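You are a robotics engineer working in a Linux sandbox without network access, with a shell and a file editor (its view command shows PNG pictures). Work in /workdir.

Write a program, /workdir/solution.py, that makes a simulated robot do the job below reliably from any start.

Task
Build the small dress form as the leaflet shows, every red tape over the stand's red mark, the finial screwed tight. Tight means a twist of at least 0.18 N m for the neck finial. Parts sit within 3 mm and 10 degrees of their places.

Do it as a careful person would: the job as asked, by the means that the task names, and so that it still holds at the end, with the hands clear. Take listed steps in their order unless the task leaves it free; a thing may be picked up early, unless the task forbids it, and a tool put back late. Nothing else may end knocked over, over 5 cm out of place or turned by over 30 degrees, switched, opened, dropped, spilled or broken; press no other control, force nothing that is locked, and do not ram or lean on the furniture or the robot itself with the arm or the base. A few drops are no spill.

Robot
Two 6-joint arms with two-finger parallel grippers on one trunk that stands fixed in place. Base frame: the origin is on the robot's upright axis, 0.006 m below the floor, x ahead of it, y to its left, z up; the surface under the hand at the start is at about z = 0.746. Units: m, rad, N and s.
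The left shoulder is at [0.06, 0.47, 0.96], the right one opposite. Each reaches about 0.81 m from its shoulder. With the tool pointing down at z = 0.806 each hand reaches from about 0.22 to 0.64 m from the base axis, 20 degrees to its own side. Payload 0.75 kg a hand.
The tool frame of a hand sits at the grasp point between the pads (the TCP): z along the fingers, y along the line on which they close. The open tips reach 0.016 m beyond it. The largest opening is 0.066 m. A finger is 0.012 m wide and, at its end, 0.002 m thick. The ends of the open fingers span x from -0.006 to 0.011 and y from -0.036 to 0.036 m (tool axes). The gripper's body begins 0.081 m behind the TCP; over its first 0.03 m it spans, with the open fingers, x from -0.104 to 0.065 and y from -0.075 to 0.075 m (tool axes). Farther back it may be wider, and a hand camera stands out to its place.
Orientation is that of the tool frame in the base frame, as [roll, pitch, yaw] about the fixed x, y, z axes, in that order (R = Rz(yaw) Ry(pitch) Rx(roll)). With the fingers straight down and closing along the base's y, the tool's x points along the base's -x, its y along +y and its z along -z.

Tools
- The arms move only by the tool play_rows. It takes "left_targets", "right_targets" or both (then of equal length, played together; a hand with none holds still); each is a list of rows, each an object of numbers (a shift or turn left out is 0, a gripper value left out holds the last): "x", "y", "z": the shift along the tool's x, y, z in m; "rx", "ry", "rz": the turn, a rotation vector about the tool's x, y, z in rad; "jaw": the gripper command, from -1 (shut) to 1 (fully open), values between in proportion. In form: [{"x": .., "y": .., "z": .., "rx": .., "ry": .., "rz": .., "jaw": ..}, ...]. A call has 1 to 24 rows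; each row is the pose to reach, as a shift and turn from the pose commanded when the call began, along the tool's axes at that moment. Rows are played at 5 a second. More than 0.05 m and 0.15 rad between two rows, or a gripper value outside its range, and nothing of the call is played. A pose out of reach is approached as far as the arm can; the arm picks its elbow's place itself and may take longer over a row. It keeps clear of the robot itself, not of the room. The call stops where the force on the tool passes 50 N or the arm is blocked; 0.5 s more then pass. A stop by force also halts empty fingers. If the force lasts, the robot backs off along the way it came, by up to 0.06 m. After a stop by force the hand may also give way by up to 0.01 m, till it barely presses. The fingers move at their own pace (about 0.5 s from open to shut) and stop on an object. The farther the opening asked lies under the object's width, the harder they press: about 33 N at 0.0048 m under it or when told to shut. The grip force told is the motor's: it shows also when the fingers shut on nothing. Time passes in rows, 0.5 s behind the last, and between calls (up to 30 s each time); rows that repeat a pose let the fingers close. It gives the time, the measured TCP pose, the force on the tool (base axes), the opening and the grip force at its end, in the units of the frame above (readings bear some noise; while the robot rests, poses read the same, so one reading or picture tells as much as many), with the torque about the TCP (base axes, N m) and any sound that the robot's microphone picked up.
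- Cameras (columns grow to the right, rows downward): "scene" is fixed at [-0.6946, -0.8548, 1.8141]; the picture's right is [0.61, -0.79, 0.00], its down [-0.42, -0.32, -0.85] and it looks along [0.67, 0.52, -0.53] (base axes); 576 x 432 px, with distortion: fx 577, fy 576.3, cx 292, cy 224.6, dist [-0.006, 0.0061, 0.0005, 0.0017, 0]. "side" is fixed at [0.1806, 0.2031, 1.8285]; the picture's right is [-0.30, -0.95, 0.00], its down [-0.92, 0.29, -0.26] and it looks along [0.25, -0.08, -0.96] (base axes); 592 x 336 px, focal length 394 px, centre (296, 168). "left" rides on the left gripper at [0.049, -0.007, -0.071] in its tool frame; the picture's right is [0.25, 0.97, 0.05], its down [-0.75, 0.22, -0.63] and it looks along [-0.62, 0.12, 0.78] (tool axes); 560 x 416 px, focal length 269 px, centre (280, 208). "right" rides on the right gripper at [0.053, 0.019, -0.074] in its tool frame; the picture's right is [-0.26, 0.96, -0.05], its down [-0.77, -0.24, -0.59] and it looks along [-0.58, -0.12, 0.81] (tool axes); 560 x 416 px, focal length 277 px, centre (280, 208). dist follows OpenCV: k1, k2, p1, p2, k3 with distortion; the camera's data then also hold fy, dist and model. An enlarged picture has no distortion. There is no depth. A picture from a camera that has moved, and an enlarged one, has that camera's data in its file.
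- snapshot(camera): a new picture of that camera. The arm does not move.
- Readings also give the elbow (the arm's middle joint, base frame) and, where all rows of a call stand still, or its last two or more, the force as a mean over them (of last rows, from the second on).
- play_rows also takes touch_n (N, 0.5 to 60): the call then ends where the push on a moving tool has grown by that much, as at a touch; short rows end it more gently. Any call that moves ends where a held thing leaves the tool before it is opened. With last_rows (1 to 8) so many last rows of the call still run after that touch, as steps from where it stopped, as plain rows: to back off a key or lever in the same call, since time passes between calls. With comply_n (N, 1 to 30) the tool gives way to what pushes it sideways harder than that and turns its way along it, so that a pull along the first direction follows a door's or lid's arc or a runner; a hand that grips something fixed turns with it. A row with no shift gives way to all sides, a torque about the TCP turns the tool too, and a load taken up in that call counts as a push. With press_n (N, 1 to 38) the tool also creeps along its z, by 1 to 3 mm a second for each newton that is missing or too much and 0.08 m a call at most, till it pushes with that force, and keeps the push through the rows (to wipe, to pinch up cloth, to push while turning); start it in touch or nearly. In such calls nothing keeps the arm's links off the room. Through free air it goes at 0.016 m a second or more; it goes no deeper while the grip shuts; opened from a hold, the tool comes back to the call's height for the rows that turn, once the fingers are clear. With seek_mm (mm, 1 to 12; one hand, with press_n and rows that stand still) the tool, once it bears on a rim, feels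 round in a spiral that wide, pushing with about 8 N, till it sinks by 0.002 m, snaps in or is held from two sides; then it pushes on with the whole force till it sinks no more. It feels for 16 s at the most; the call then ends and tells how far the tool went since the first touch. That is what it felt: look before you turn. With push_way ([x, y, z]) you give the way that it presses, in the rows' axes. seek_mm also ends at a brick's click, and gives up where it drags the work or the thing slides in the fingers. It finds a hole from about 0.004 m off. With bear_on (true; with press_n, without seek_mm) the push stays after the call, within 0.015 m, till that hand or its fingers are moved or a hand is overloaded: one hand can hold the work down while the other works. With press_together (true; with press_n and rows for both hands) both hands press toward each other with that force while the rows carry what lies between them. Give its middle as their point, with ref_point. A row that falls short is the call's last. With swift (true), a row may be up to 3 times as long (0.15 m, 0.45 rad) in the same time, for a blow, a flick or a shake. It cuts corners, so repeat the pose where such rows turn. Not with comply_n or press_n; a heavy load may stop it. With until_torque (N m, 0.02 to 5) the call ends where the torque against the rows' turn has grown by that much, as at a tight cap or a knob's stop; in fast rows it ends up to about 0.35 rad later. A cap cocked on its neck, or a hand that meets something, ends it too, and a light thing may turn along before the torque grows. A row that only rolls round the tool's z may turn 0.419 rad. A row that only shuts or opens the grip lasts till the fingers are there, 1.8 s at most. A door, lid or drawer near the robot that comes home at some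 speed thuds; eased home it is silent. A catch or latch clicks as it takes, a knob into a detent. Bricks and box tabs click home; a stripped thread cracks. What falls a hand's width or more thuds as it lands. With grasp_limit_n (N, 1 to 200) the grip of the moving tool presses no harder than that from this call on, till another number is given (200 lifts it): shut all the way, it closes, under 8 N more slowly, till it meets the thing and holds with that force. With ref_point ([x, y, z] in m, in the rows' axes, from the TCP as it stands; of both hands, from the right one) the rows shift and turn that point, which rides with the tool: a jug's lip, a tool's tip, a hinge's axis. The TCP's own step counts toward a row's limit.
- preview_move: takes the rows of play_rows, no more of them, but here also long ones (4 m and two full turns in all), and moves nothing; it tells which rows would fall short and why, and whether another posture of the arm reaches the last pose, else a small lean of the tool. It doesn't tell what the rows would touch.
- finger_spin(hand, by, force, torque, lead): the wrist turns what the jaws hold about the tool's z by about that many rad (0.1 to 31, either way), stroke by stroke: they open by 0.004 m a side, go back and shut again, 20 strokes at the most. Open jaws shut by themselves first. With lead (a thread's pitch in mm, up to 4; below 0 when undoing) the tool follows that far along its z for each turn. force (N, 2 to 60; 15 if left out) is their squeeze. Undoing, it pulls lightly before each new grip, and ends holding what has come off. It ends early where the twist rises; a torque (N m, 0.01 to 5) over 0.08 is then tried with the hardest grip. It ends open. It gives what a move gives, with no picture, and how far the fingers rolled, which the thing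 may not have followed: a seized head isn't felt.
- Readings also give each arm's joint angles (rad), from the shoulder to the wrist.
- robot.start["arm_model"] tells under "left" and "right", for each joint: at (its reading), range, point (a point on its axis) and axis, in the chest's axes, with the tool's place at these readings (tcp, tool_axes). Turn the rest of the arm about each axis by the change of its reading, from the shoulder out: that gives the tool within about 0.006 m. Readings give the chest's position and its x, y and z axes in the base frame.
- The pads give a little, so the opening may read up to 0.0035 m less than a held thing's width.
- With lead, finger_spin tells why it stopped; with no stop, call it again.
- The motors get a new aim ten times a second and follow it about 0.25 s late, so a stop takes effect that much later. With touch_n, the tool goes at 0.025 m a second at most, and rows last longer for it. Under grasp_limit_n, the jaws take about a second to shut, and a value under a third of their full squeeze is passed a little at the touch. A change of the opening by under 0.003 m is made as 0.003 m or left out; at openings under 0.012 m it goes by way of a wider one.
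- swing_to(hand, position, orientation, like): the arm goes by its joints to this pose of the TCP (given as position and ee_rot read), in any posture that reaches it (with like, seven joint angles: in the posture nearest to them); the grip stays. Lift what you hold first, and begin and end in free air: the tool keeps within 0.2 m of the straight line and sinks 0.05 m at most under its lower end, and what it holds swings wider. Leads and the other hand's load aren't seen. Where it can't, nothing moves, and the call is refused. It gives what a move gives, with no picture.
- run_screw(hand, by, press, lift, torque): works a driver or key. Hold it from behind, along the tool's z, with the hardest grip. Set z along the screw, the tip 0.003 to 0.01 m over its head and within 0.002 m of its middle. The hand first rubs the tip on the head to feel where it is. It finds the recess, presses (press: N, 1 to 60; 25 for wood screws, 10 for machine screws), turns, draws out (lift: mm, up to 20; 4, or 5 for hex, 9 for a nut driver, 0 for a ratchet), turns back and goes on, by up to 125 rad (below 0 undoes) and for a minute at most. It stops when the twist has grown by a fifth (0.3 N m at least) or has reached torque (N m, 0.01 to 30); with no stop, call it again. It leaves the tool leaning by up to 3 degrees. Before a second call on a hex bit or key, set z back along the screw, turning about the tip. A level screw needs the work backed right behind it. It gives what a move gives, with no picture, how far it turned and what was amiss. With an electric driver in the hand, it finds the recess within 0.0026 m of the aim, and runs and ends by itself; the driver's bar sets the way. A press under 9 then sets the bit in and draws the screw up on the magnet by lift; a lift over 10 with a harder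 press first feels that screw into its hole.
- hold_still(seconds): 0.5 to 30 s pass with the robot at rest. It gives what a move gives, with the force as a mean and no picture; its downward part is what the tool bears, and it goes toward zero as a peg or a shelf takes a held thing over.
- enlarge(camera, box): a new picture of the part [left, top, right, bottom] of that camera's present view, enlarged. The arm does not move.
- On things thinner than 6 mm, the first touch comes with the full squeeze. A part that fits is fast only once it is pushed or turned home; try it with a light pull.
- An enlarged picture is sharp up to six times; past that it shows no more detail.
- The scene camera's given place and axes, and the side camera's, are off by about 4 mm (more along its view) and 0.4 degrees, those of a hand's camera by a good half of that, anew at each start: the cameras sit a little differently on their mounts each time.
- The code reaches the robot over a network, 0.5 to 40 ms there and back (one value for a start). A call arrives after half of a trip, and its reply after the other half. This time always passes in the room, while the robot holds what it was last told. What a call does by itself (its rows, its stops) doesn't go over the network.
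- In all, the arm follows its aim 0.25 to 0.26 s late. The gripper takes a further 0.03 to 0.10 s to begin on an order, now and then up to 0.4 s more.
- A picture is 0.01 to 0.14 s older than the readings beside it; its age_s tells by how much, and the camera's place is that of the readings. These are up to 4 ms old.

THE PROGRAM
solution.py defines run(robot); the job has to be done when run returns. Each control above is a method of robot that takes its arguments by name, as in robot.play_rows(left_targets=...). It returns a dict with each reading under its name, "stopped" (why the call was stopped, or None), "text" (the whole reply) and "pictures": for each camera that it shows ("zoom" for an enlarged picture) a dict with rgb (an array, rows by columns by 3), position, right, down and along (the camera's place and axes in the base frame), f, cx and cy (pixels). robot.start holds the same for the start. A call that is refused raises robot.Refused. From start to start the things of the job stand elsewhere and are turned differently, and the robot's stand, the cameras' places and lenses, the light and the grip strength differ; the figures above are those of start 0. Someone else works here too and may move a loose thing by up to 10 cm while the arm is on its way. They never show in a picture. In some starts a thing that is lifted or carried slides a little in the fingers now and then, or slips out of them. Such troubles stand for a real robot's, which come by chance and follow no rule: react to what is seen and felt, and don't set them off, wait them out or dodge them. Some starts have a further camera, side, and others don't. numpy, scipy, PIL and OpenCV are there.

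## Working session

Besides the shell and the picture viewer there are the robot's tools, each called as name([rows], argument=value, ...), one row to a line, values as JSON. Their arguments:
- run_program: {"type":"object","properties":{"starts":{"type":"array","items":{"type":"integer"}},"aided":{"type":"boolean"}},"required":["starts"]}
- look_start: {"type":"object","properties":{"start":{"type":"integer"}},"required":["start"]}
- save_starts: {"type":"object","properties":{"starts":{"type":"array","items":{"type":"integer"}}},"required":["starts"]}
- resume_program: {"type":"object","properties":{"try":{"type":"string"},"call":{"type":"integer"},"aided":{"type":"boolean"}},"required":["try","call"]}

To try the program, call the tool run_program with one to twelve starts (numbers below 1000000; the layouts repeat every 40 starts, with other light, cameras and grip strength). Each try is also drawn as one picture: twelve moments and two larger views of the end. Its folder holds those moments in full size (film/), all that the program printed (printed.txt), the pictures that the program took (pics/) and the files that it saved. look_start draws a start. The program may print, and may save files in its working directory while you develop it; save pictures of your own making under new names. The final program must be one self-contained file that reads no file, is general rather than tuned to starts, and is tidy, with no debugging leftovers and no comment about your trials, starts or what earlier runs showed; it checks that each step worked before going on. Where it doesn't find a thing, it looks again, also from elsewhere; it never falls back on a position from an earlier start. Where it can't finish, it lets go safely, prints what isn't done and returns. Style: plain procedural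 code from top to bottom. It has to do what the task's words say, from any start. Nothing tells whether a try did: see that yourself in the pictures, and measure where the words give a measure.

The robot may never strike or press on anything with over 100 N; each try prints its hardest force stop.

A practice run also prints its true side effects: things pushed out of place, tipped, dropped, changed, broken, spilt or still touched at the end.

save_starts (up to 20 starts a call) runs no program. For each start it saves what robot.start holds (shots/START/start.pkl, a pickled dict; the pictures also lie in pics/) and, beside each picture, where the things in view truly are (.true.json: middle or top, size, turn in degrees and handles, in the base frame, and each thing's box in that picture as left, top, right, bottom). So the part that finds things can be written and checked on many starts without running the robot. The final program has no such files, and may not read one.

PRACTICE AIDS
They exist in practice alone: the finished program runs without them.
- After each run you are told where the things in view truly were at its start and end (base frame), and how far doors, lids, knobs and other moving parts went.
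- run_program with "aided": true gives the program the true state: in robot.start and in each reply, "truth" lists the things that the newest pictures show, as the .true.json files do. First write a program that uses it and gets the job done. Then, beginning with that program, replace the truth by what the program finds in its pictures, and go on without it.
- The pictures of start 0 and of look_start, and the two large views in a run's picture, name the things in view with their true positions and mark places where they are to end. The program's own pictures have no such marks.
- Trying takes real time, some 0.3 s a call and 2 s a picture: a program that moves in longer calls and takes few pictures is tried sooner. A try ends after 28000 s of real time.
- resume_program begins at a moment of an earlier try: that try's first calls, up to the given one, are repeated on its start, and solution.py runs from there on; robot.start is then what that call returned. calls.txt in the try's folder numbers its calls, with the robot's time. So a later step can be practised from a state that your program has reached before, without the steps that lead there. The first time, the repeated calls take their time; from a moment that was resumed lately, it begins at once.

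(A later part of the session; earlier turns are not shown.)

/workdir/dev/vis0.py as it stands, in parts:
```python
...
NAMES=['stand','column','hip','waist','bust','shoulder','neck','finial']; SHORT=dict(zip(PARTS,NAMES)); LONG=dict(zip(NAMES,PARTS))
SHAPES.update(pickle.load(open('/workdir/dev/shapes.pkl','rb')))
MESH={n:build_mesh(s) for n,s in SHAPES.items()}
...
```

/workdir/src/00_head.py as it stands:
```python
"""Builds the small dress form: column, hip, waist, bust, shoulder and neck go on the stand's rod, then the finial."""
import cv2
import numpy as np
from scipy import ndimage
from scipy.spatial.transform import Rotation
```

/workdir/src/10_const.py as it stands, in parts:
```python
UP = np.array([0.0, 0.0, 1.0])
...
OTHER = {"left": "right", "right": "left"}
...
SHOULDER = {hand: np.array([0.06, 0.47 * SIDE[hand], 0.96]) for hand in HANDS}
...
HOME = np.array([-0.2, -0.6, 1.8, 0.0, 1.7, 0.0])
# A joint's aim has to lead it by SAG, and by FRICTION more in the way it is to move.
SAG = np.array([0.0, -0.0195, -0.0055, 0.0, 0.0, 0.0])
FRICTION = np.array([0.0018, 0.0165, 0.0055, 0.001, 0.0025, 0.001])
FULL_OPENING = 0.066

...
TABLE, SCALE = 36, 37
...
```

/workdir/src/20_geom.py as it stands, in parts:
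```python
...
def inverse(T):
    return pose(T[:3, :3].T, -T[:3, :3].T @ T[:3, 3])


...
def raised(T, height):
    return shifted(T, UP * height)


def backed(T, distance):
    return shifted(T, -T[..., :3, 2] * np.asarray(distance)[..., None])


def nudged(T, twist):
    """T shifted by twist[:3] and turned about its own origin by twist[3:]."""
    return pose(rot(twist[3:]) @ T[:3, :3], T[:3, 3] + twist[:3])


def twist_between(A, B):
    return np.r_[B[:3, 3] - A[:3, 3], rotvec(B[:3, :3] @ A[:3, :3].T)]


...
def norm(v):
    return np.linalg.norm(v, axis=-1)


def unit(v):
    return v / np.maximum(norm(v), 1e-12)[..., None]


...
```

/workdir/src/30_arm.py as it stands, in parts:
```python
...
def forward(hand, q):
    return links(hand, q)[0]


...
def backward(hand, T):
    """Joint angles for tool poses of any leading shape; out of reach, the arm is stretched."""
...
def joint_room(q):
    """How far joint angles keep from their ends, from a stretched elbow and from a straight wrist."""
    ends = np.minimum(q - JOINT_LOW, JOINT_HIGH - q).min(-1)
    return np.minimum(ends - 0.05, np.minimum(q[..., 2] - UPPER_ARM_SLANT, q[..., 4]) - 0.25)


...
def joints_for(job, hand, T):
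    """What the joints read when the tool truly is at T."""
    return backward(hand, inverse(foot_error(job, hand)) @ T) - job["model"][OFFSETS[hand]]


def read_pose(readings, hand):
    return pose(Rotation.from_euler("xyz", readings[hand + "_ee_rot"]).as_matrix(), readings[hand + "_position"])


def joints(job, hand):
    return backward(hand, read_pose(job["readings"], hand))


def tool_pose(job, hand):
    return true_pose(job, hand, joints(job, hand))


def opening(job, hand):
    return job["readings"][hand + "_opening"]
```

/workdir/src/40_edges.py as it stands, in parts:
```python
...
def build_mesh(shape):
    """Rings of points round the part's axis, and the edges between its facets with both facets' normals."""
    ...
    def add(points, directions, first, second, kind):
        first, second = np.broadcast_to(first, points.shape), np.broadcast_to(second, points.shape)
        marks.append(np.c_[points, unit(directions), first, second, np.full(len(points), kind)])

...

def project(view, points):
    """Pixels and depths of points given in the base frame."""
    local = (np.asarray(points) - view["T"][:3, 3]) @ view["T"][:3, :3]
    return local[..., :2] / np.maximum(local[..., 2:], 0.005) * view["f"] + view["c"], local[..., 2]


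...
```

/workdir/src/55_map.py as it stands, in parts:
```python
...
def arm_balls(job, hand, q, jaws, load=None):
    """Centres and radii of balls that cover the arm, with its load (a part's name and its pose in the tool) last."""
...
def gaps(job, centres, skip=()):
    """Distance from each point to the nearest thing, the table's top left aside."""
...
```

```bash
cd /workdir && cat dev/t_lib.py dev/t5.py dev/mk.sh dev/fitshape.py dev/mont.py
```

```text
import time,pickle
def joints(job,h): return np.delete(np.array(job['read'][h+'_joint angles']),2)
def read_pose(job,h): return pose(Rotation.from_euler('xyz',job['read'][h+'_ee_rot']).as_matrix(),job['read'][h+'_position'])
def rq(job,h): return posture(h,read_pose(job,h))
def tool(az,down,roll=0): return rot_z(az)@rot_y(np.pi/2+down)@rot_z(roll)
def log(*a):
    with open('log.txt','a') as f, np.printoptions(precision=3,suppress=True,linewidth=200): print(*a,file=f)
def play(job,h,aims,jaw=None,**kw):
    P=[]; last=job['aim'][h]
    for A in aims:
        tw=twist_between(last,A); n=max(1,int(np.ceil(max(norm(tw[:3])/0.045,norm(tw[3:])/0.14))))
        P+=[nudged(last,tw*k/n) for k in range(1,n+1)]; last=A
    for i in range(0,len(P),24):
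        rows=[]
        for A in P[i:i+24]:
            D=inverse(job['aim'][h])@A; d=dict(zip(('x','y','z','rx','ry','rz'),map(float,np.r_[D[:3,3],rotvec(D[:3,:3])])))
            if jaw is not None: d['jaw']=jaw
            rows.append(d)
        r=job['robot'].play_rows(**{h+'_targets':rows},**kw); job['aim'][h]=A; job['read']=r
        odd={k:v for k,v in r.items() if not k.startswith(('left_','right_','chest')) and 'allow' not in k and k not in('time_s','text','pictures','truth','stops so far') and v is not None}
        if odd: log('ODD',odd)
        if r['stopped'] or any('out of reach' in k for k in r): job['aim'][h]=read_pose(job,h); break
    return r
def follow(job,h,Q,hold=1,**kw):
    last=rq(job,h); way=job['way'][h]; aims=[]
    for q in Q:
        way=np.clip(way+(q-last)/0.001,-1,1); last=q
        aims.append(forward(h,q+SAG+job['bias'][h]+FRICTION*way))
    job['way'][h]=way; job['goal'][h]=forward(h,last)
    return play(job,h,aims+aims[-1:]*hold,**kw)
def jgo(job,h,q):
    q0=rq(job,h); n=int(np.abs(q-q0).sum()/0.1)+2
    return follow(job,h,[q0+(q-q0)*k/n for k in range(1,n+1)],2)
def line(job,h,T,step=0.01,**kw):
    T0=read_pose(job,h); tw=twist_between(T0,T); n=max(1,int(np.ceil(max(norm(tw[:3])/step,norm(tw[3:])/(step*8)))))
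    return follow(job,h,[posture(h,nudged(T0,tw*k/n)) for k in range(1,n+1)],**kw)
def settle(job,h,T,n=6,tol=0.0005,verbose=False):
    qt=posture(h,T)
    for i in range(n):
        e=twist_between(read_pose(job,h),T); q=rq(job,h)
        if verbose: log('   settle',i,e*1000,(qt-q)*1000,(posture(h,job['aim'][h])-q-SAG)*1000)
        if norm(e[:3])<tol and norm(e[3:])<0.006: break
        d=qt-q; lead=posture(h,job['aim'][h])-q-SAG-job['bias'][h]; s=np.sign(d)
        need=abs(d)>np.array([.6,.6,.8,1.5,1.5,3])*1e-3
        lead=np.where(need,d+s*np.maximum(s*lead,0.7*FRICTION),lead)
        job['way'][h]=np.where(need,s,job['way'][h])
        play(job,h,[forward(h,q+SAG+job['bias'][h]+lead)])
    job['goal'][h]=T
    return twist_between(read_pose(job,h),T)*1000
N=dict(zip(['stand','column','hip','waist','bust','shoulder','neck','finial'],['dress form stand','turned column','hip block','waist block','bust block','shoulder block','neck block','neck finial']))
def tru(job,n=None,cams=('side','scene')):
    for c in cams:
        if c in job['robot'].start['pictures']:
            got={t['name']:t for t in job['robot'].snapshot(camera=c)['truth']}; job['T'].update(got)
            if n and N[n] in got: break
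    if n: return job['T'][N[n]]
def show(job,n,msg=''):
    t=tru(job,n,('side','scene','left','right')); log(msg,n,t['centre'],t['yaw'],t['tilt'],t['foot_top_z']); return t
def place_of(t): return pose(rot_z(np.radians(t['yaw'])),t['centre'][:2]+[t['foot_top_z'][0]])
def begin(robot):
    job=dict(robot=robot,read=robot.start,way={h:np.zeros(6) for h in HANDS},bias={h:np.zeros(6) for h in HANDS},goal={},T={t['name']:t for t in robot.start.get('truth',[])})
    job['aim']={h:read_pose(job,h) for h in HANDS}
    for h in HANDS:
        T=job['aim'][h].copy(); T[2,3]=1.08; d=T[:3,3]-SHOULDER[h]; az=np.arctan2(d[1],d[0])
        for l in np.arange(0,0.8,0.05):
            A=pose(rot_z(az)@rot_y(-l)@rot_z(-az)@T[:3,:3],T[:3,3])
            if postures(h,A)[1]>0.05: break
        line(job,h,A,0.02)
    for h in HANDS: jgo(job,h,HOME); sync(job,h)
    return job

def sync(job,h):
    T=job['aim'][h]
    job['read']=job['robot'].swing_to(hand=h,position=T[:3,3].tolist(),orientation=Rotation.from_matrix(T[:3,:3]).as_euler('xyz').tolist(),like=np.insert(posture(h,T),2,0).tolist())
def via(job,h,T):
    A=read_pose(job,h)
    jgo(job,h,posture(h,raised(T,max(0,0.95-T[2,3])))); line(job,h,T,0.015)
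def pick(job,h,n,G):
    P=shifted(G,-G[:3,2]*0.06); jgo(job,h,HOME); via(job,h,P); line(job,h,G); settle(job,h,G,3,0.001); job['robot'].snapshot(camera=h)
    r=play(job,h,[job['aim'][h]],jaw=-1); show(job,n,'gripped %.4f'%r[h+'_opening']); line(job,h,raised(G,0.06)); t=show(job,n,'lifted')
def put(job,h,n,G):
    jgo(job,h,posture(h,raised(G,0.06))); line(job,h,raised(G,-0.002),0.005); play(job,h,[job['aim'][h]],jaw=1); line(job,h,shifted(G,-G[:3,2]*0.06)); show(job,n,'put')
def mount(job,h,n,seat,off=(0,0),drop=False):
    robot=job['robot']
    for attempt in range(2):
        ts=tru(job,'stand'); S=place_of(ts); t=tru(job,n); P=place_of(t); H=t['size'][2]; top=ts['size'][2]
        gz=dict(column=0.0225,hip=0.024,waist=0.024,bust=0.022,shoulder=0.014,neck=0.015,finial=0.017)[n]
        th=[0.55] if n in('column','hip','waist','bust') else [0.8,1.1,1.57] if n!='finial' else [np.pi/2]
        A=np.arange(12)*np.pi/6 if n in('column','finial') else [0,np.pi]
        C=[(min(postures(h,np.array([P@pose(tool(a,t),UP*z) for z in(0.02,0.08)]))[1].min(),postures(h,np.array([S@pose(tool(b,t),UP*z) for z in np.linspace(seat+gz,top+gz+.015,5)]))[1].min(),0.15)+t*0.01,a,b,t) for t in th for a in A for b in (A if len(A)>2 else [a])]
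        m,a,b,t=max(C); log(n,'plan',m,a,b,t)
        if m>0: break
        ins=max((postures(h,np.array([S@pose(tool(b,th[0]),UP*z) for z in np.linspace(seat+gz,top+gz+.015,5)]))[1].min(),b) for b in A)[1]
        a=max((postures(h,P@pose(tool(a,1.57),UP*gz))[1],a) for a in A)[1]; g=pose(tool(a,1.57),UP*gz); pick(job,h,n,P@g)
        Q=max((pose(rot_z(y),[0.45,0.45,P[2,3]]) for y in np.arange(12)*np.pi/6),key=lambda Q:min(postures(h,Q@g)[1],postures(h,Q@pose(tool(ins,th[0]),UP*gz))[1]))
        put(job,h,n,Q@g)
    pick(job,h,n,P@pose(tool(a,t),UP*gz)); jgo(job,h,HOME)
    G=S@pose(tool(b,t),UP*(top+gz+0.012)); jgo(job,h,posture(h,G)-[0,0.12,0,0,0,0]); jgo(job,h,posture(h,G))
    for i in range(3):
        settle(job,h,G,4); t=show(job,n,'over'); e=np.r_[S[:2,3]+off-t['centre'][:2],S[2,3]+top+0.005+H/2-t['centre'][2]]; G=shifted(read_pose(job,h),e) if i<2 else G
    robot.snapshot(camera=h); robot.enlarge(camera=h,box=[140,20,420,228])
    D=top+0.005-seat
    for d in [0.005,0.01,0.015,0.02,0.03,0.045,0.07,0.1,0.15,0.2]:
        if d>D-0.003 or drop and d>0.05: break
        line(job,h,raised(G,-d),0.004); show(job,n,'%.3f %s %s'%(d,(twist_between(raised(G,-d),read_pose(job,h))*1000).round(1),job['read'][h+'_ft_force']))
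    if not drop:
        d=D+0.003; line(job,h,raised(G,-d),0.004); show(job,n,'%.3f %s %s'%(d,(twist_between(raised(G,-d),read_pose(job,h))*1000).round(1),job['read'][h+'_ft_force']))
    robot.snapshot(camera=h)
    if n=='finial': return
    play(job,h,[job['aim'][h]],jaw=1); G=read_pose(job,h); line(job,h,shifted(G,-G[:3,2]*0.07)); t=show(job,n,'released'); show(job,'stand'); robot.snapshot(camera=h)
    G=read_pose(job,h); line(job,h,raised(G,max(0.01,1.04-G[2,3])),0.02)
    return t['foot_top_z'][1]-S[2,3]
SURVEY=[(0.22,0.40,0,95),(0.33,0.30,0,75),(0.33,0.36,-90,85),(0.36,0.17,-150,100),(0.34,0.10,-30,80),(0.38,0.15,80,100)]
def run(robot):
    job=begin(robot); out=[]
    def snap(c,what,box=None):
        r=robot.enlarge(camera=c,box=box) if box else robot.snapshot(camera=c); p=list(r['pictures'].values())[0]
        p.update(what=what,cam=c,at={k:v for k,v in job['read'].items() if k not in('pictures','truth')}); out.append(p)
        R=Rotation.from_matrix(np.c_[p['right'],p['down'],p['along']]).as_matrix()
        v=dict(T=pose(R,p['position']),f=p['f'],c=np.array([p['cx'],p['cy']])-0.5,rgb=p['rgb'].astype(np.float32))
        v['hidden']=finger_mask(v,read_pose(job,c),0.066); return v
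    for h in HANDS:
        V=[]
        for x,y,az,dn in SURVEY:
            q,room=postures(h,pose(tool(np.radians(az*SIDE[h]),np.radians(dn)),[x,y*SIDE[h],1.10])); assert room>0
            jgo(job,h,q); v=snap(h,'survey'); V.append(v)
            for b in blobs(v,like_tint(v,table_tint(V,0.742)),0.742):
                hh=max(35,(0.085 if b['shade']<0.9 and b['radius']>0.022 else 0.058 if b['radius']>0.02 else 0.04)*b['size']/b['radius']); hw=hh*560/416
                u=np.clip(b['uv'][0],hw,559-hw); w=np.clip(b['uv'][1],hh,415-hh); snap(h,b,[int(k) for k in(u-hw,w-hh,u+hw,w+hh)])
        jgo(job,h,HOME)
    pickle.dump(out,open('pics.pkl','wb'))
#!/bin/bash
cd /workdir; cat src/00_head.py src/10_const.py src/20_geom.py src/30_arm.py dev/shapes0.py src/40_edges.py src/45_table.py dev/t_lib.py dev/$1.py > solution.py
from vis0 import *
import sys,copy,os
from scipy.optimize import least_squares
if os.path.exists('shapes.pkl'):
    SHAPES.update({k:v for k,v in pickle.load(open('shapes.pkl','rb')).items() if k not in sys.argv[1:]})
RUNS=sorted(r.split('/')[-1] for r in glob.glob('../runs/0*') if r.split('/')[-1][:3] in('009','010'))
D={}
for r in RUNS: D[int(r.split('start')[1])]=[p for p in pics(r) if p['cam'] in('scene','side') and p['what']!='fixed']
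def pack(sh):
    v=[]
    for k,r in enumerate(sh['rows']):
        v+=list(r[1:]) if 'hole' in sh else list(r)
    for k in ('power','hole','band','bore'):
        if k in sh: v.append(sh[k])
    return np.array(v,float)
def unpack(sh,v):
    o=dict(sh); n=3 if 'hole' in sh else 2; K=len(sh['rows'])
    o['rows']=[(r[0],*v[3*k:3*k+3]) if n==3 else ((v[2*k] if 0<k<K-1 else r[0]),v[2*k+1]) for k,r in enumerate(sh['rows'])]; i=n*K
    for k in ('power','hole','band','bore'):
        if k in sh: o[k]=v[i]; i+=1
    return o
ims=[]
for name in sys.argv[1:]:
    sh=SHAPES[name]; MESH[name]=build_mesh(sh); obs=[]
    for s,P in D.items():
        t=truth(s)[LONG[name]]; k=true_scale(s)
        for p in P:
            if p['what']==LONG[name]:
                v=mkview(p); T0=pose(rot_z(np.radians(t['yaw'])),t['centre'][:2]+[t['foot_top_z'][0]])
                F=[fit_shape(v,name,shifted(T0,v['T'][:3,:2]@[a,b]),k,[.01,.01,.003,1e-4,1e-4,.006],6) for a in(-.011,0,.011) for b in (-.011,0,.011)]
                F=[f for f in F if f]
                if F: obs.append([v,T0,k,max(F,key=lambda f:f['score'])])
    for it,reach in enumerate([2.5,2,1.5,1,1,.7,.7,.7]):
        x0=pack(sh); H=np.zeros((len(x0),)*2); g=np.zeros(len(x0)); med=np.median([o[3]['score'] for o in obs])
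        M0=build_mesh(sh); MESH[name]=M0; Ms=[build_mesh(unpack(sh,x0+0.02*np.eye(len(x0))[i])) for i in range(len(x0))]
        A,B=M0['edges'][:2]
        for o in obs:
            v,T0,k,f=o; f=fit_shape(v,name,pose(T0[:3,:3],np.r_[f['T'][:2,3],T0[2,3]]),k,[.01,.01,.003,.003,.003,.006],2.5)
            if f is None: continue
            o[3]=f
            if f['score']<0.75*med: continue
            T=f['T']; P,uv,N,K,_=expected_edges(v,name,T,k); off,cl=find_edges(v,uv,N,K,max(2.5,reach*v['px_per_mm']))
            J=edge_jacobian(v,T,carry(T,P*k),N); dP=np.zeros((len(P),len(x0),3)); ol=K==0
            d=B-A; tt=np.clip(((P[ol,None]-A)*d).sum(2)/np.maximum((d*d).sum(1),1e-16),0,1); e=norm(A+tt[...,None]*d-P[ol,None]).argmin(1); tt=tt[np.arange(len(e)),e][:,None]
            m=norm(M0['marks'][None,:,:3]-P[~ol,None]).argmin(1) if (~ol).any() else []
            for i,M in enumerate(Ms):
                dP[ol,i]=(M['edges'][0][e]*(1-tt)+M['edges'][1][e]*tt-P[ol])/0.02
                if len(m): dP[~ol,i]=(M['marks'][m,:3]-P[~ol])/0.02
            Js=np.einsum('pk,pik->pi',J[:,:3]@T[:3,:3]*k,dP); w=cl/(1+(off/max(.6,reach*v['px_per_mm']/2))**2)**2/0.4**2
            Hp=J.T@(J*w[:,None])+np.diag(1/np.array([.02,.02,.003,.004,.004,.008])**2); C=Js.T@(J*w[:,None])
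            H+=Js.T@(Js*w[:,None])-C@np.linalg.solve(Hp,C.T); g+=Js.T@(w*off)-C@np.linalg.solve(Hp,J.T@(w*off))
        if 'hole' in sh:
            z=[r[0] for r in sh['rows']]
            for k in range(1,len(z)-1):
                for c in range(3):
                    L=np.zeros(len(x0)); a,b=1/(z[k]-z[k-1]),1/(z[k+1]-z[k]); L[[3*k-3+c,3*k+c,3*k+3+c]]=np.array([a,-a-b,b])/0.1
                    H+=np.outer(L,L); g-=L*(L@x0)
        sh=unpack(sh,x0+np.linalg.solve(H+np.eye(len(x0))*4,g))
    SHAPES[name]=sh; print(name,np.sort([o[3]['score'] for o in obs])[::3]); print(np.array(sh['rows']).round(2).tolist(),{k:round(v,2) for k,v in sh.items() if k!='rows'})
    obs.sort(key=lambda o:-o[3]['score']); ims+=[draw(o[0],o[3],240) for o in obs[::max(1,len(obs)//6)][:6]]
pickle.dump(SHAPES,open('shapes.pkl','wb')); mont(ims,6,'m.png')
import sys,cv2,numpy as np,glob
def mont(files,cols,out,w=None,label=True):
    ims=[cv2.imread(f) if isinstance(f,str) else f for f in files]
    h0,w0=ims[0].shape[:2]
    w=w or w0; h=int(h0*w/w0)
    ims=[cv2.resize(i,(w,h),interpolation=cv2.INTER_AREA if i.shape[1]>w else cv2.INTER_CUBIC) for i in ims]
    if label:
        for i,f in zip(ims,files):
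            if isinstance(f,str): cv2.putText(i,f.split('/')[-1][:-4],(3,14),0,0.5,(0,255,255),1)
    while len(ims)%cols: ims.append(np.zeros_like(ims[0]))
    cv2.imwrite(out,np.vstack([np.hstack(ims[i:i+cols]) for i in range(0,len(ims),cols)]))
if __name__=='__main__':
    mont(sys.argv[3:],int(sys.argv[1]),'/workdir/dev/m.png',int(sys.argv[2]))
```

View /workdir/start0/pics/000_scene.png

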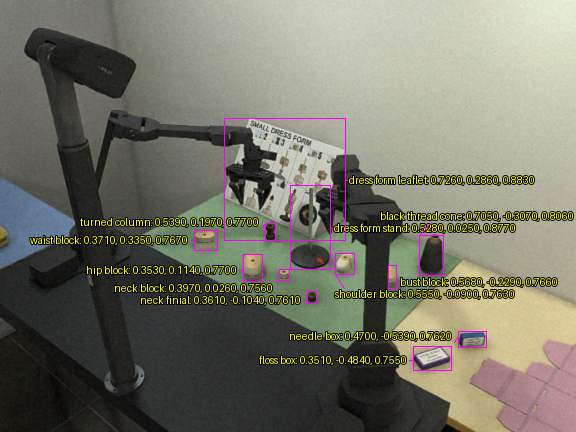

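```bash
cd /workdir && cat > dev/wshapes.py <<'EOF'
import pickle,textwrap,numpy as np
S=pickle.load(open('/workdir/dev/shapes.pkl','rb'))
def num(x,d=1): return ('%.*f'%(d,x)).rstrip('0').rstrip('.').replace('-0','0') if abs(x)<0.05 else ('%.*f'%(d,x)).rstrip('0').rstrip('.')
def tup(r): return '('+',\0'.join(num(x) for x in r)+')'
out='''
# The parts' shapes in mm, at scale 1. A row is (z, radius), or (z, half length, depth in front, depth behind).
# A part's x runs along its length; its red tape or mark is on the side of -y.
SHAPES = {
'''
for n,s in S.items():
    items=['rows=['+', '.join(tup(r) for r in s['rows'])+']']
    for k,v in s.items():
        if k=='rows': continue
        items.append(k+'='+('['+', '.join(tup(r) for r in v)+']' if k=='diamond' else tup(v) if k=='square' else num(v)))
    head='    "%s": dict('%n
    out+=textwrap.fill(', '.join(items)+'),',130,initial_indent=head,subsequent_indent=' '*len(head),break_on_hyphens=False).replace('\0',' ')+'\n'
out+='''}
ORDER = ("column", "hip", "waist", "bust", "shoulder", "neck", "finial")
ROUND = ("column", "finial")
OUTLINE, RIM, HOLE, BAND, TAPE, DIAMOND = range(6)
BAND_PROUD, TAPE_PROUD = 0.0002, 0.0006
'''
open('/workdir/src/15_shapes.py','w').write(out)
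EOF
python3 - <<'EOF'
import pickle
S=pickle.load(open('/workdir/dev/shapes.pkl','rb'))
S['stand']=dict(rows=[(0,60),(7,60),(8.5,58),(15,20),(19,17.5),(19.1,4),(232,4),(238.9,2.8),(239,3),(248.5,3),(250,1.8)],square=(5,6,7),samples=260,diamond=[(0,-55,9.5),(8,-41,11.8),(0,-27,14.2),(-8,-41,11.8)])
pickle.dump(S,open('/workdir/dev/shapes.pkl','wb'))
EOF
python3 dev/wshapes.py; cat src/15_shapes.py
cat > src/60_move.py <<'EOF'


# ---------------------------------------------------------------- moving

def steps_between(A, B, shift, turn):
    twist = twist_between(A, B)
    count = int(max(norm(twist[:3]) / shift, norm(twist[3:]) / turn)) + 1
    return [nudged(A, twist * (k + 1) / count) for k in range(count)]


def play(job, hand, aims, jaws=None, **options):
    """Plays the aims as rows. False where the robot stopped short of them."""
    poses = [job["aim"][hand]]
    for aim in aims:
        poses += steps_between(poses[-1], aim, 0.048, 0.145)
    jaw = {} if jaws is None else {"jaw": float(np.clip(2 * jaws / FULL_OPENING - 1, -1, 1))}
    for part in np.array_split(poses[1:], (len(poses) + 22) // 24):
        rows = [dict(zip(("x", "y", "z", "rx", "ry", "rz"), twist_between(np.eye(4), step).tolist()), **jaw)
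                for step in inverse(job["aim"][hand]) @ part]
        reply = job["readings"] = job["robot"].play_rows(**{hand + "_targets": rows}, **options)
        job["aim"][hand] = part[-1]
        if reply["stopped"] or any("out of reach" in key for key in reply):
            job["aim"][hand] = read_pose(reply, hand)
            return False
    return True


def follow(job, hand, path, free=True, **options):
    """Leads the joints along a path. In free air, what they miss at its end corrects the lead for the next move."""
    lead, aims, last = job["lead"][hand], [], joints(job, hand)
    for q in path:
        rising = job["rising"][hand] = np.clip(job["rising"][hand] + (q - last) / 0.0015, 0, 1)
        aims.append(forward(hand, q + lead[0] * (1 - rising) + lead[1] * rising))
        last = q
    if not play(job, hand, aims + aims[-1:], **options):
        return False
    if free:
        lead += np.array([rising == 0, rising == 1]) * np.clip(last - joints(job, hand), -0.015, 0.015) * LEARNING
        lead[:] = np.clip(lead, LEAD - 0.04, LEAD + 0.04)
    return True


def go_straight(job, hand, T, step=0.012, **options):
    poses = np.array(steps_between(tool_pose(job, hand), T, step, 8 * step))
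    return follow(job, hand, joints_for(job, hand, poses), **options)


def settle(job, hand, T, tolerance):
    """Creeps up on a pose close by till the readings agree with it."""
    for _ in range(8):
        miss = twist_between(tool_pose(job, hand), T)
        if norm(miss * [1, 1, 0.6, 0.04, 0.04, 0.04]) < tolerance:
            return True
        if not follow(job, hand, [joints_for(job, hand, T)]):
            return False
    return norm(miss[:3]) < 3 * tolerance


def set_jaws(job, hand, width):
    play(job, hand, [job["aim"][hand]], jaws=width)


def joint_line(a, b, step):
    return np.linspace(a, b, int(norm((b - a) * LEVERS) / step) + 2)[1:]


def find_way(job, hand, goal):
    """Corners of a short way to the goal that keeps off everything, or None. Ways are checked only when they are the shortest."""
    def room_at(q):
        return slack(job, hand, q, opening(job, hand), job["held"][hand])

    ends = np.array([joints(job, hand), goal])
    tools = forward(hand, ends)
    stops = [backward(hand, raised(backed(tools, back), up)) for back in (0, 0.06, 0.14) for up in (0.03, 0.1, 0.2, 0.3)]
    spread = job["random"].normal(0, [0.5, 0.5, 0.4, 0.4, 0.4, 0.4], (100, 6)) - [0, 0.4, 0, 0, 0, 0]
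    stops = np.concatenate(stops + [[HOME], np.linspace(*ends, 100) + spread])
    stops = np.r_[ends, stops[(joint_room(stops) > 0) & (room_at(stops) > 0.01)]]
    cost = norm((stops[:, None] - stops) * LEVERS) + 0.02
    at_ends, checked = room_at(ends) - 0.004, set()
    while True:
        length, before = dijkstra(cost, indices=1, return_predecessors=True)
        if np.isinf(length[0]):
            return None
        way = [0]
        while way[-1] != 1:
            way.append(before[way[-1]])
        for a, b in sorted(set(zip(way, way[1:])) - checked):
            line = joint_line(stops[a], stops[b], 0.01)
            needed = np.minimum(0.025, (at_ends + 0.15 * norm((line[:, None] - ends) * LEVERS)).min(1))
            if (room_at(line) < needed).any():
                cost[a, b] = cost[b, a] = np.inf
                break
            checked.add((a, b))
        else:
            return stops[way]


def go(job, hand, goal):
    """Takes the arm to these joint angles, round whatever is in the way."""
    way = find_way(job, hand, goal)
    return way is not None and follow(job, hand, np.concatenate([joint_line(a, b, 0.024) for a, b in zip(way, way[1:])]))


def park(job, hand):
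    """Folds the arm at its own side. The closing swing makes its aim known exactly."""
    if not go(job, hand, HOME) and not go(job, hand, HOME):
        raise RuntimeError(f"the {hand} arm cannot fold away")
    aim = job["aim"][hand]
    job["readings"] = job["robot"].swing_to(hand=hand, position=aim[:3, 3].tolist(), like=np.insert(HOME, 2, 0).tolist(),
                                            orientation=Rotation.from_matrix(aim[:3, :3]).as_euler("xyz").tolist())


def use(job, hand):
    """Gives the work space to this hand."""
    if norm((joints(job, OTHER[hand]) - HOME) * LEVERS) > 0.05:
        park(job, OTHER[hand])


def rise(job, hand):
    """Lifts the hand straight up above everything, leaning it outward where the arm needs that."""
    T = tool_pose(job, hand)
    outward = unit(np.cross(T[:3, 3] - SHOULDER[hand], UP))
    goals = np.array([nudged(T, np.r_[UP * (SURVEY_HEIGHT - 0.02 - T[2, 3]), outward * lean]) for lean in np.arange(0, 0.8, 0.05)])
    go_straight(job, hand, goals[np.argmax(joint_room(joints_for(job, hand, goals)) > 0)], 0.02, free=False, jaws=FULL_OPENING)
EOF
cat >> src/55_map.py <<'EOF'


def slack(job, hand, q, jaws, load=None, skip=()):
    """How far the arm keeps from the table and the things, for joint angles of any leading shape."""
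    centres, radii = arm_balls(job, hand, q, jaws, load)
    return (np.minimum(gaps(job, centres, skip), centres[..., 2] - job["model"][TABLE]) - radii).min(-1)
EOF
python3 - <<'EOF'
p='/workdir/src/10_const.py'; s=open(p).read()
a=s.index("# A joint's aim"); b=s.index("FULL_OPENING")
s=s[:a]+'''LEVERS = np.array([0.45, 0.45, 0.35, 0.22, 0.22, 0.18])
# How far a joint's aim has to lead it when it is to fall, and to rise; and how much of a miss is added to that.
LEAD = np.array([[-0.0018, -0.036, -0.011, -0.001, -0.0025, -0.001], [0.0018, -0.003, 0.0, 0.001, 0.0025, 0.001]])
LEARNING = np.array([0.7, 0.8, 0.7, 0.3, 0.3, 0.3])
'''+s[b:]
s+='''
# Where the left hand looks from at first (x, y, heading, dip); the right one mirrors it.
SURVEY = [(0.22, 0.40, 0, 95), (0.33, 0.30, 0, 75), (0.33, 0.36, -90, 85), (0.36, 0.17, -150, 100), (0.34, 0.10, -30, 80),
          (0.38, 0.15, 80, 100)]
SURVEY_HEIGHT = 1.10
'''
open(p,'w').write(s)
p='/workdir/src/00_head.py'; s=open(p).read()
s=s.replace("from scipy.spatial","from scipy.sparse.csgraph import dijkstra\nfrom scipy.spatial"); open(p,'w').write(s)
p='/workdir/src/40_edges.py'; s=open(p).read()
s=s.replace("def project(view","MESH = {name: build_mesh(shape) for name, shape in SHAPES.items()}\n\n\ndef project(view"); open(p,'w').write(s)
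EOF
```

```text
# The parts' shapes in mm, at scale 1. A row is (z, radius), or (z, half length, depth in front, depth behind).
# A part's x runs along its length; its red tape or mark is on the side of -y.
SHAPES = {
    "stand": dict(rows=[(0, 60), (7, 60), (8.5, 58), (15, 20), (19, 17.5), (19.1, 4), (232, 4), (238.9, 2.8), (239, 3),
                  (248.5, 3), (250, 1.8)], square=(5, 6, 7), samples=260, diamond=[(0, -55, 9.5), (8, -41, 11.8), (0, -27, 14.2),
                  (-8, -41, 11.8)]),
    "column": dict(rows=[(0, 15.9), (10, 16), (14, 10.8), (30.8, 11), (35, 15.9), (45, 16)], bore=6.2),
    "hip": dict(rows=[(0, 40, 23.8, 22.1), (7.5, 39.8, 24.5, 25), (15, 40.9, 24.5, 27.9), (22.5, 40.9, 24.5, 29.2),
                (30, 39.9, 24.2, 28.3), (37.5, 38, 23.8, 26.9), (45, 36.2, 23.3, 25.3)], power=2.3, hole=4.4, band=19.8),
    "waist": dict(rows=[(0, 36.2, 23.3, 25.4), (5.9, 33.6, 22.4, 23.4), (11.7, 30.9, 21.2, 21.2), (17.6, 28.5, 20.3, 19.5),
                  (23.4, 27.7, 20.1, 18.6), (29.3, 28, 20.3, 18.7), (35.1, 28.4, 20.6, 18.9), (41, 29.9, 22.1, 19.5)], power=2.3,
                  hole=4.4, band=23),
    "bust": dict(rows=[(0, 30, 22.2, 19.4), (5.4, 31.5, 24.7, 20.3), (10.9, 32.5, 26.6, 21.3), (16.3, 34.2, 28.8, 21.9),
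                 (21.7, 35.1, 28.8, 22.2), (27.1, 35.5, 27.4, 22.7), (32.6, 35.9, 25.5, 22.9), (38, 37.1, 23.9, 23)], power=2.3,
                 hole=4.4, band=17.6),
    "shoulder": dict(rows=[(0, 36.8, 23.8, 22.7), (6, 39, 21.4, 22.2), (12, 40, 19.8, 21.4), (16, 39.6, 18.7, 20.6),
                     (19, 39, 18.2, 19.8), (22, 37.7, 17.5, 19), (25, 33.7, 16.5, 17.8), (29, 25, 15.2, 15.8),
                     (33, 14.9, 13.7, 13.8)], power=2.3, hole=4.4),
    "neck": dict(rows=[(0, 15.1, 13.7, 13.6), (3, 13.8, 13.2, 13.4), (7, 12.9, 12.7, 13), (13, 12.6, 12.4, 12.7),
                 (19, 12.6, 12.6, 12.6)], power=2.3, hole=4.4, band=3.9),
    "finial": dict(rows=[(0, 12.4), (15.2, 12.5), (16.2, 12), (19.5, 4), (24.1, 7), (28, 3.2)]),
}
ORDER = ("column", "hip", "waist", "bust", "shoulder", "neck", "finial")
ROUND = ("column", "finial")
OUTLINE, RIM, HOLE, BAND, TAPE, DIAMOND = range(6)
BAND_PROUD, TAPE_PROUD = 0.0002, 0.0006
```

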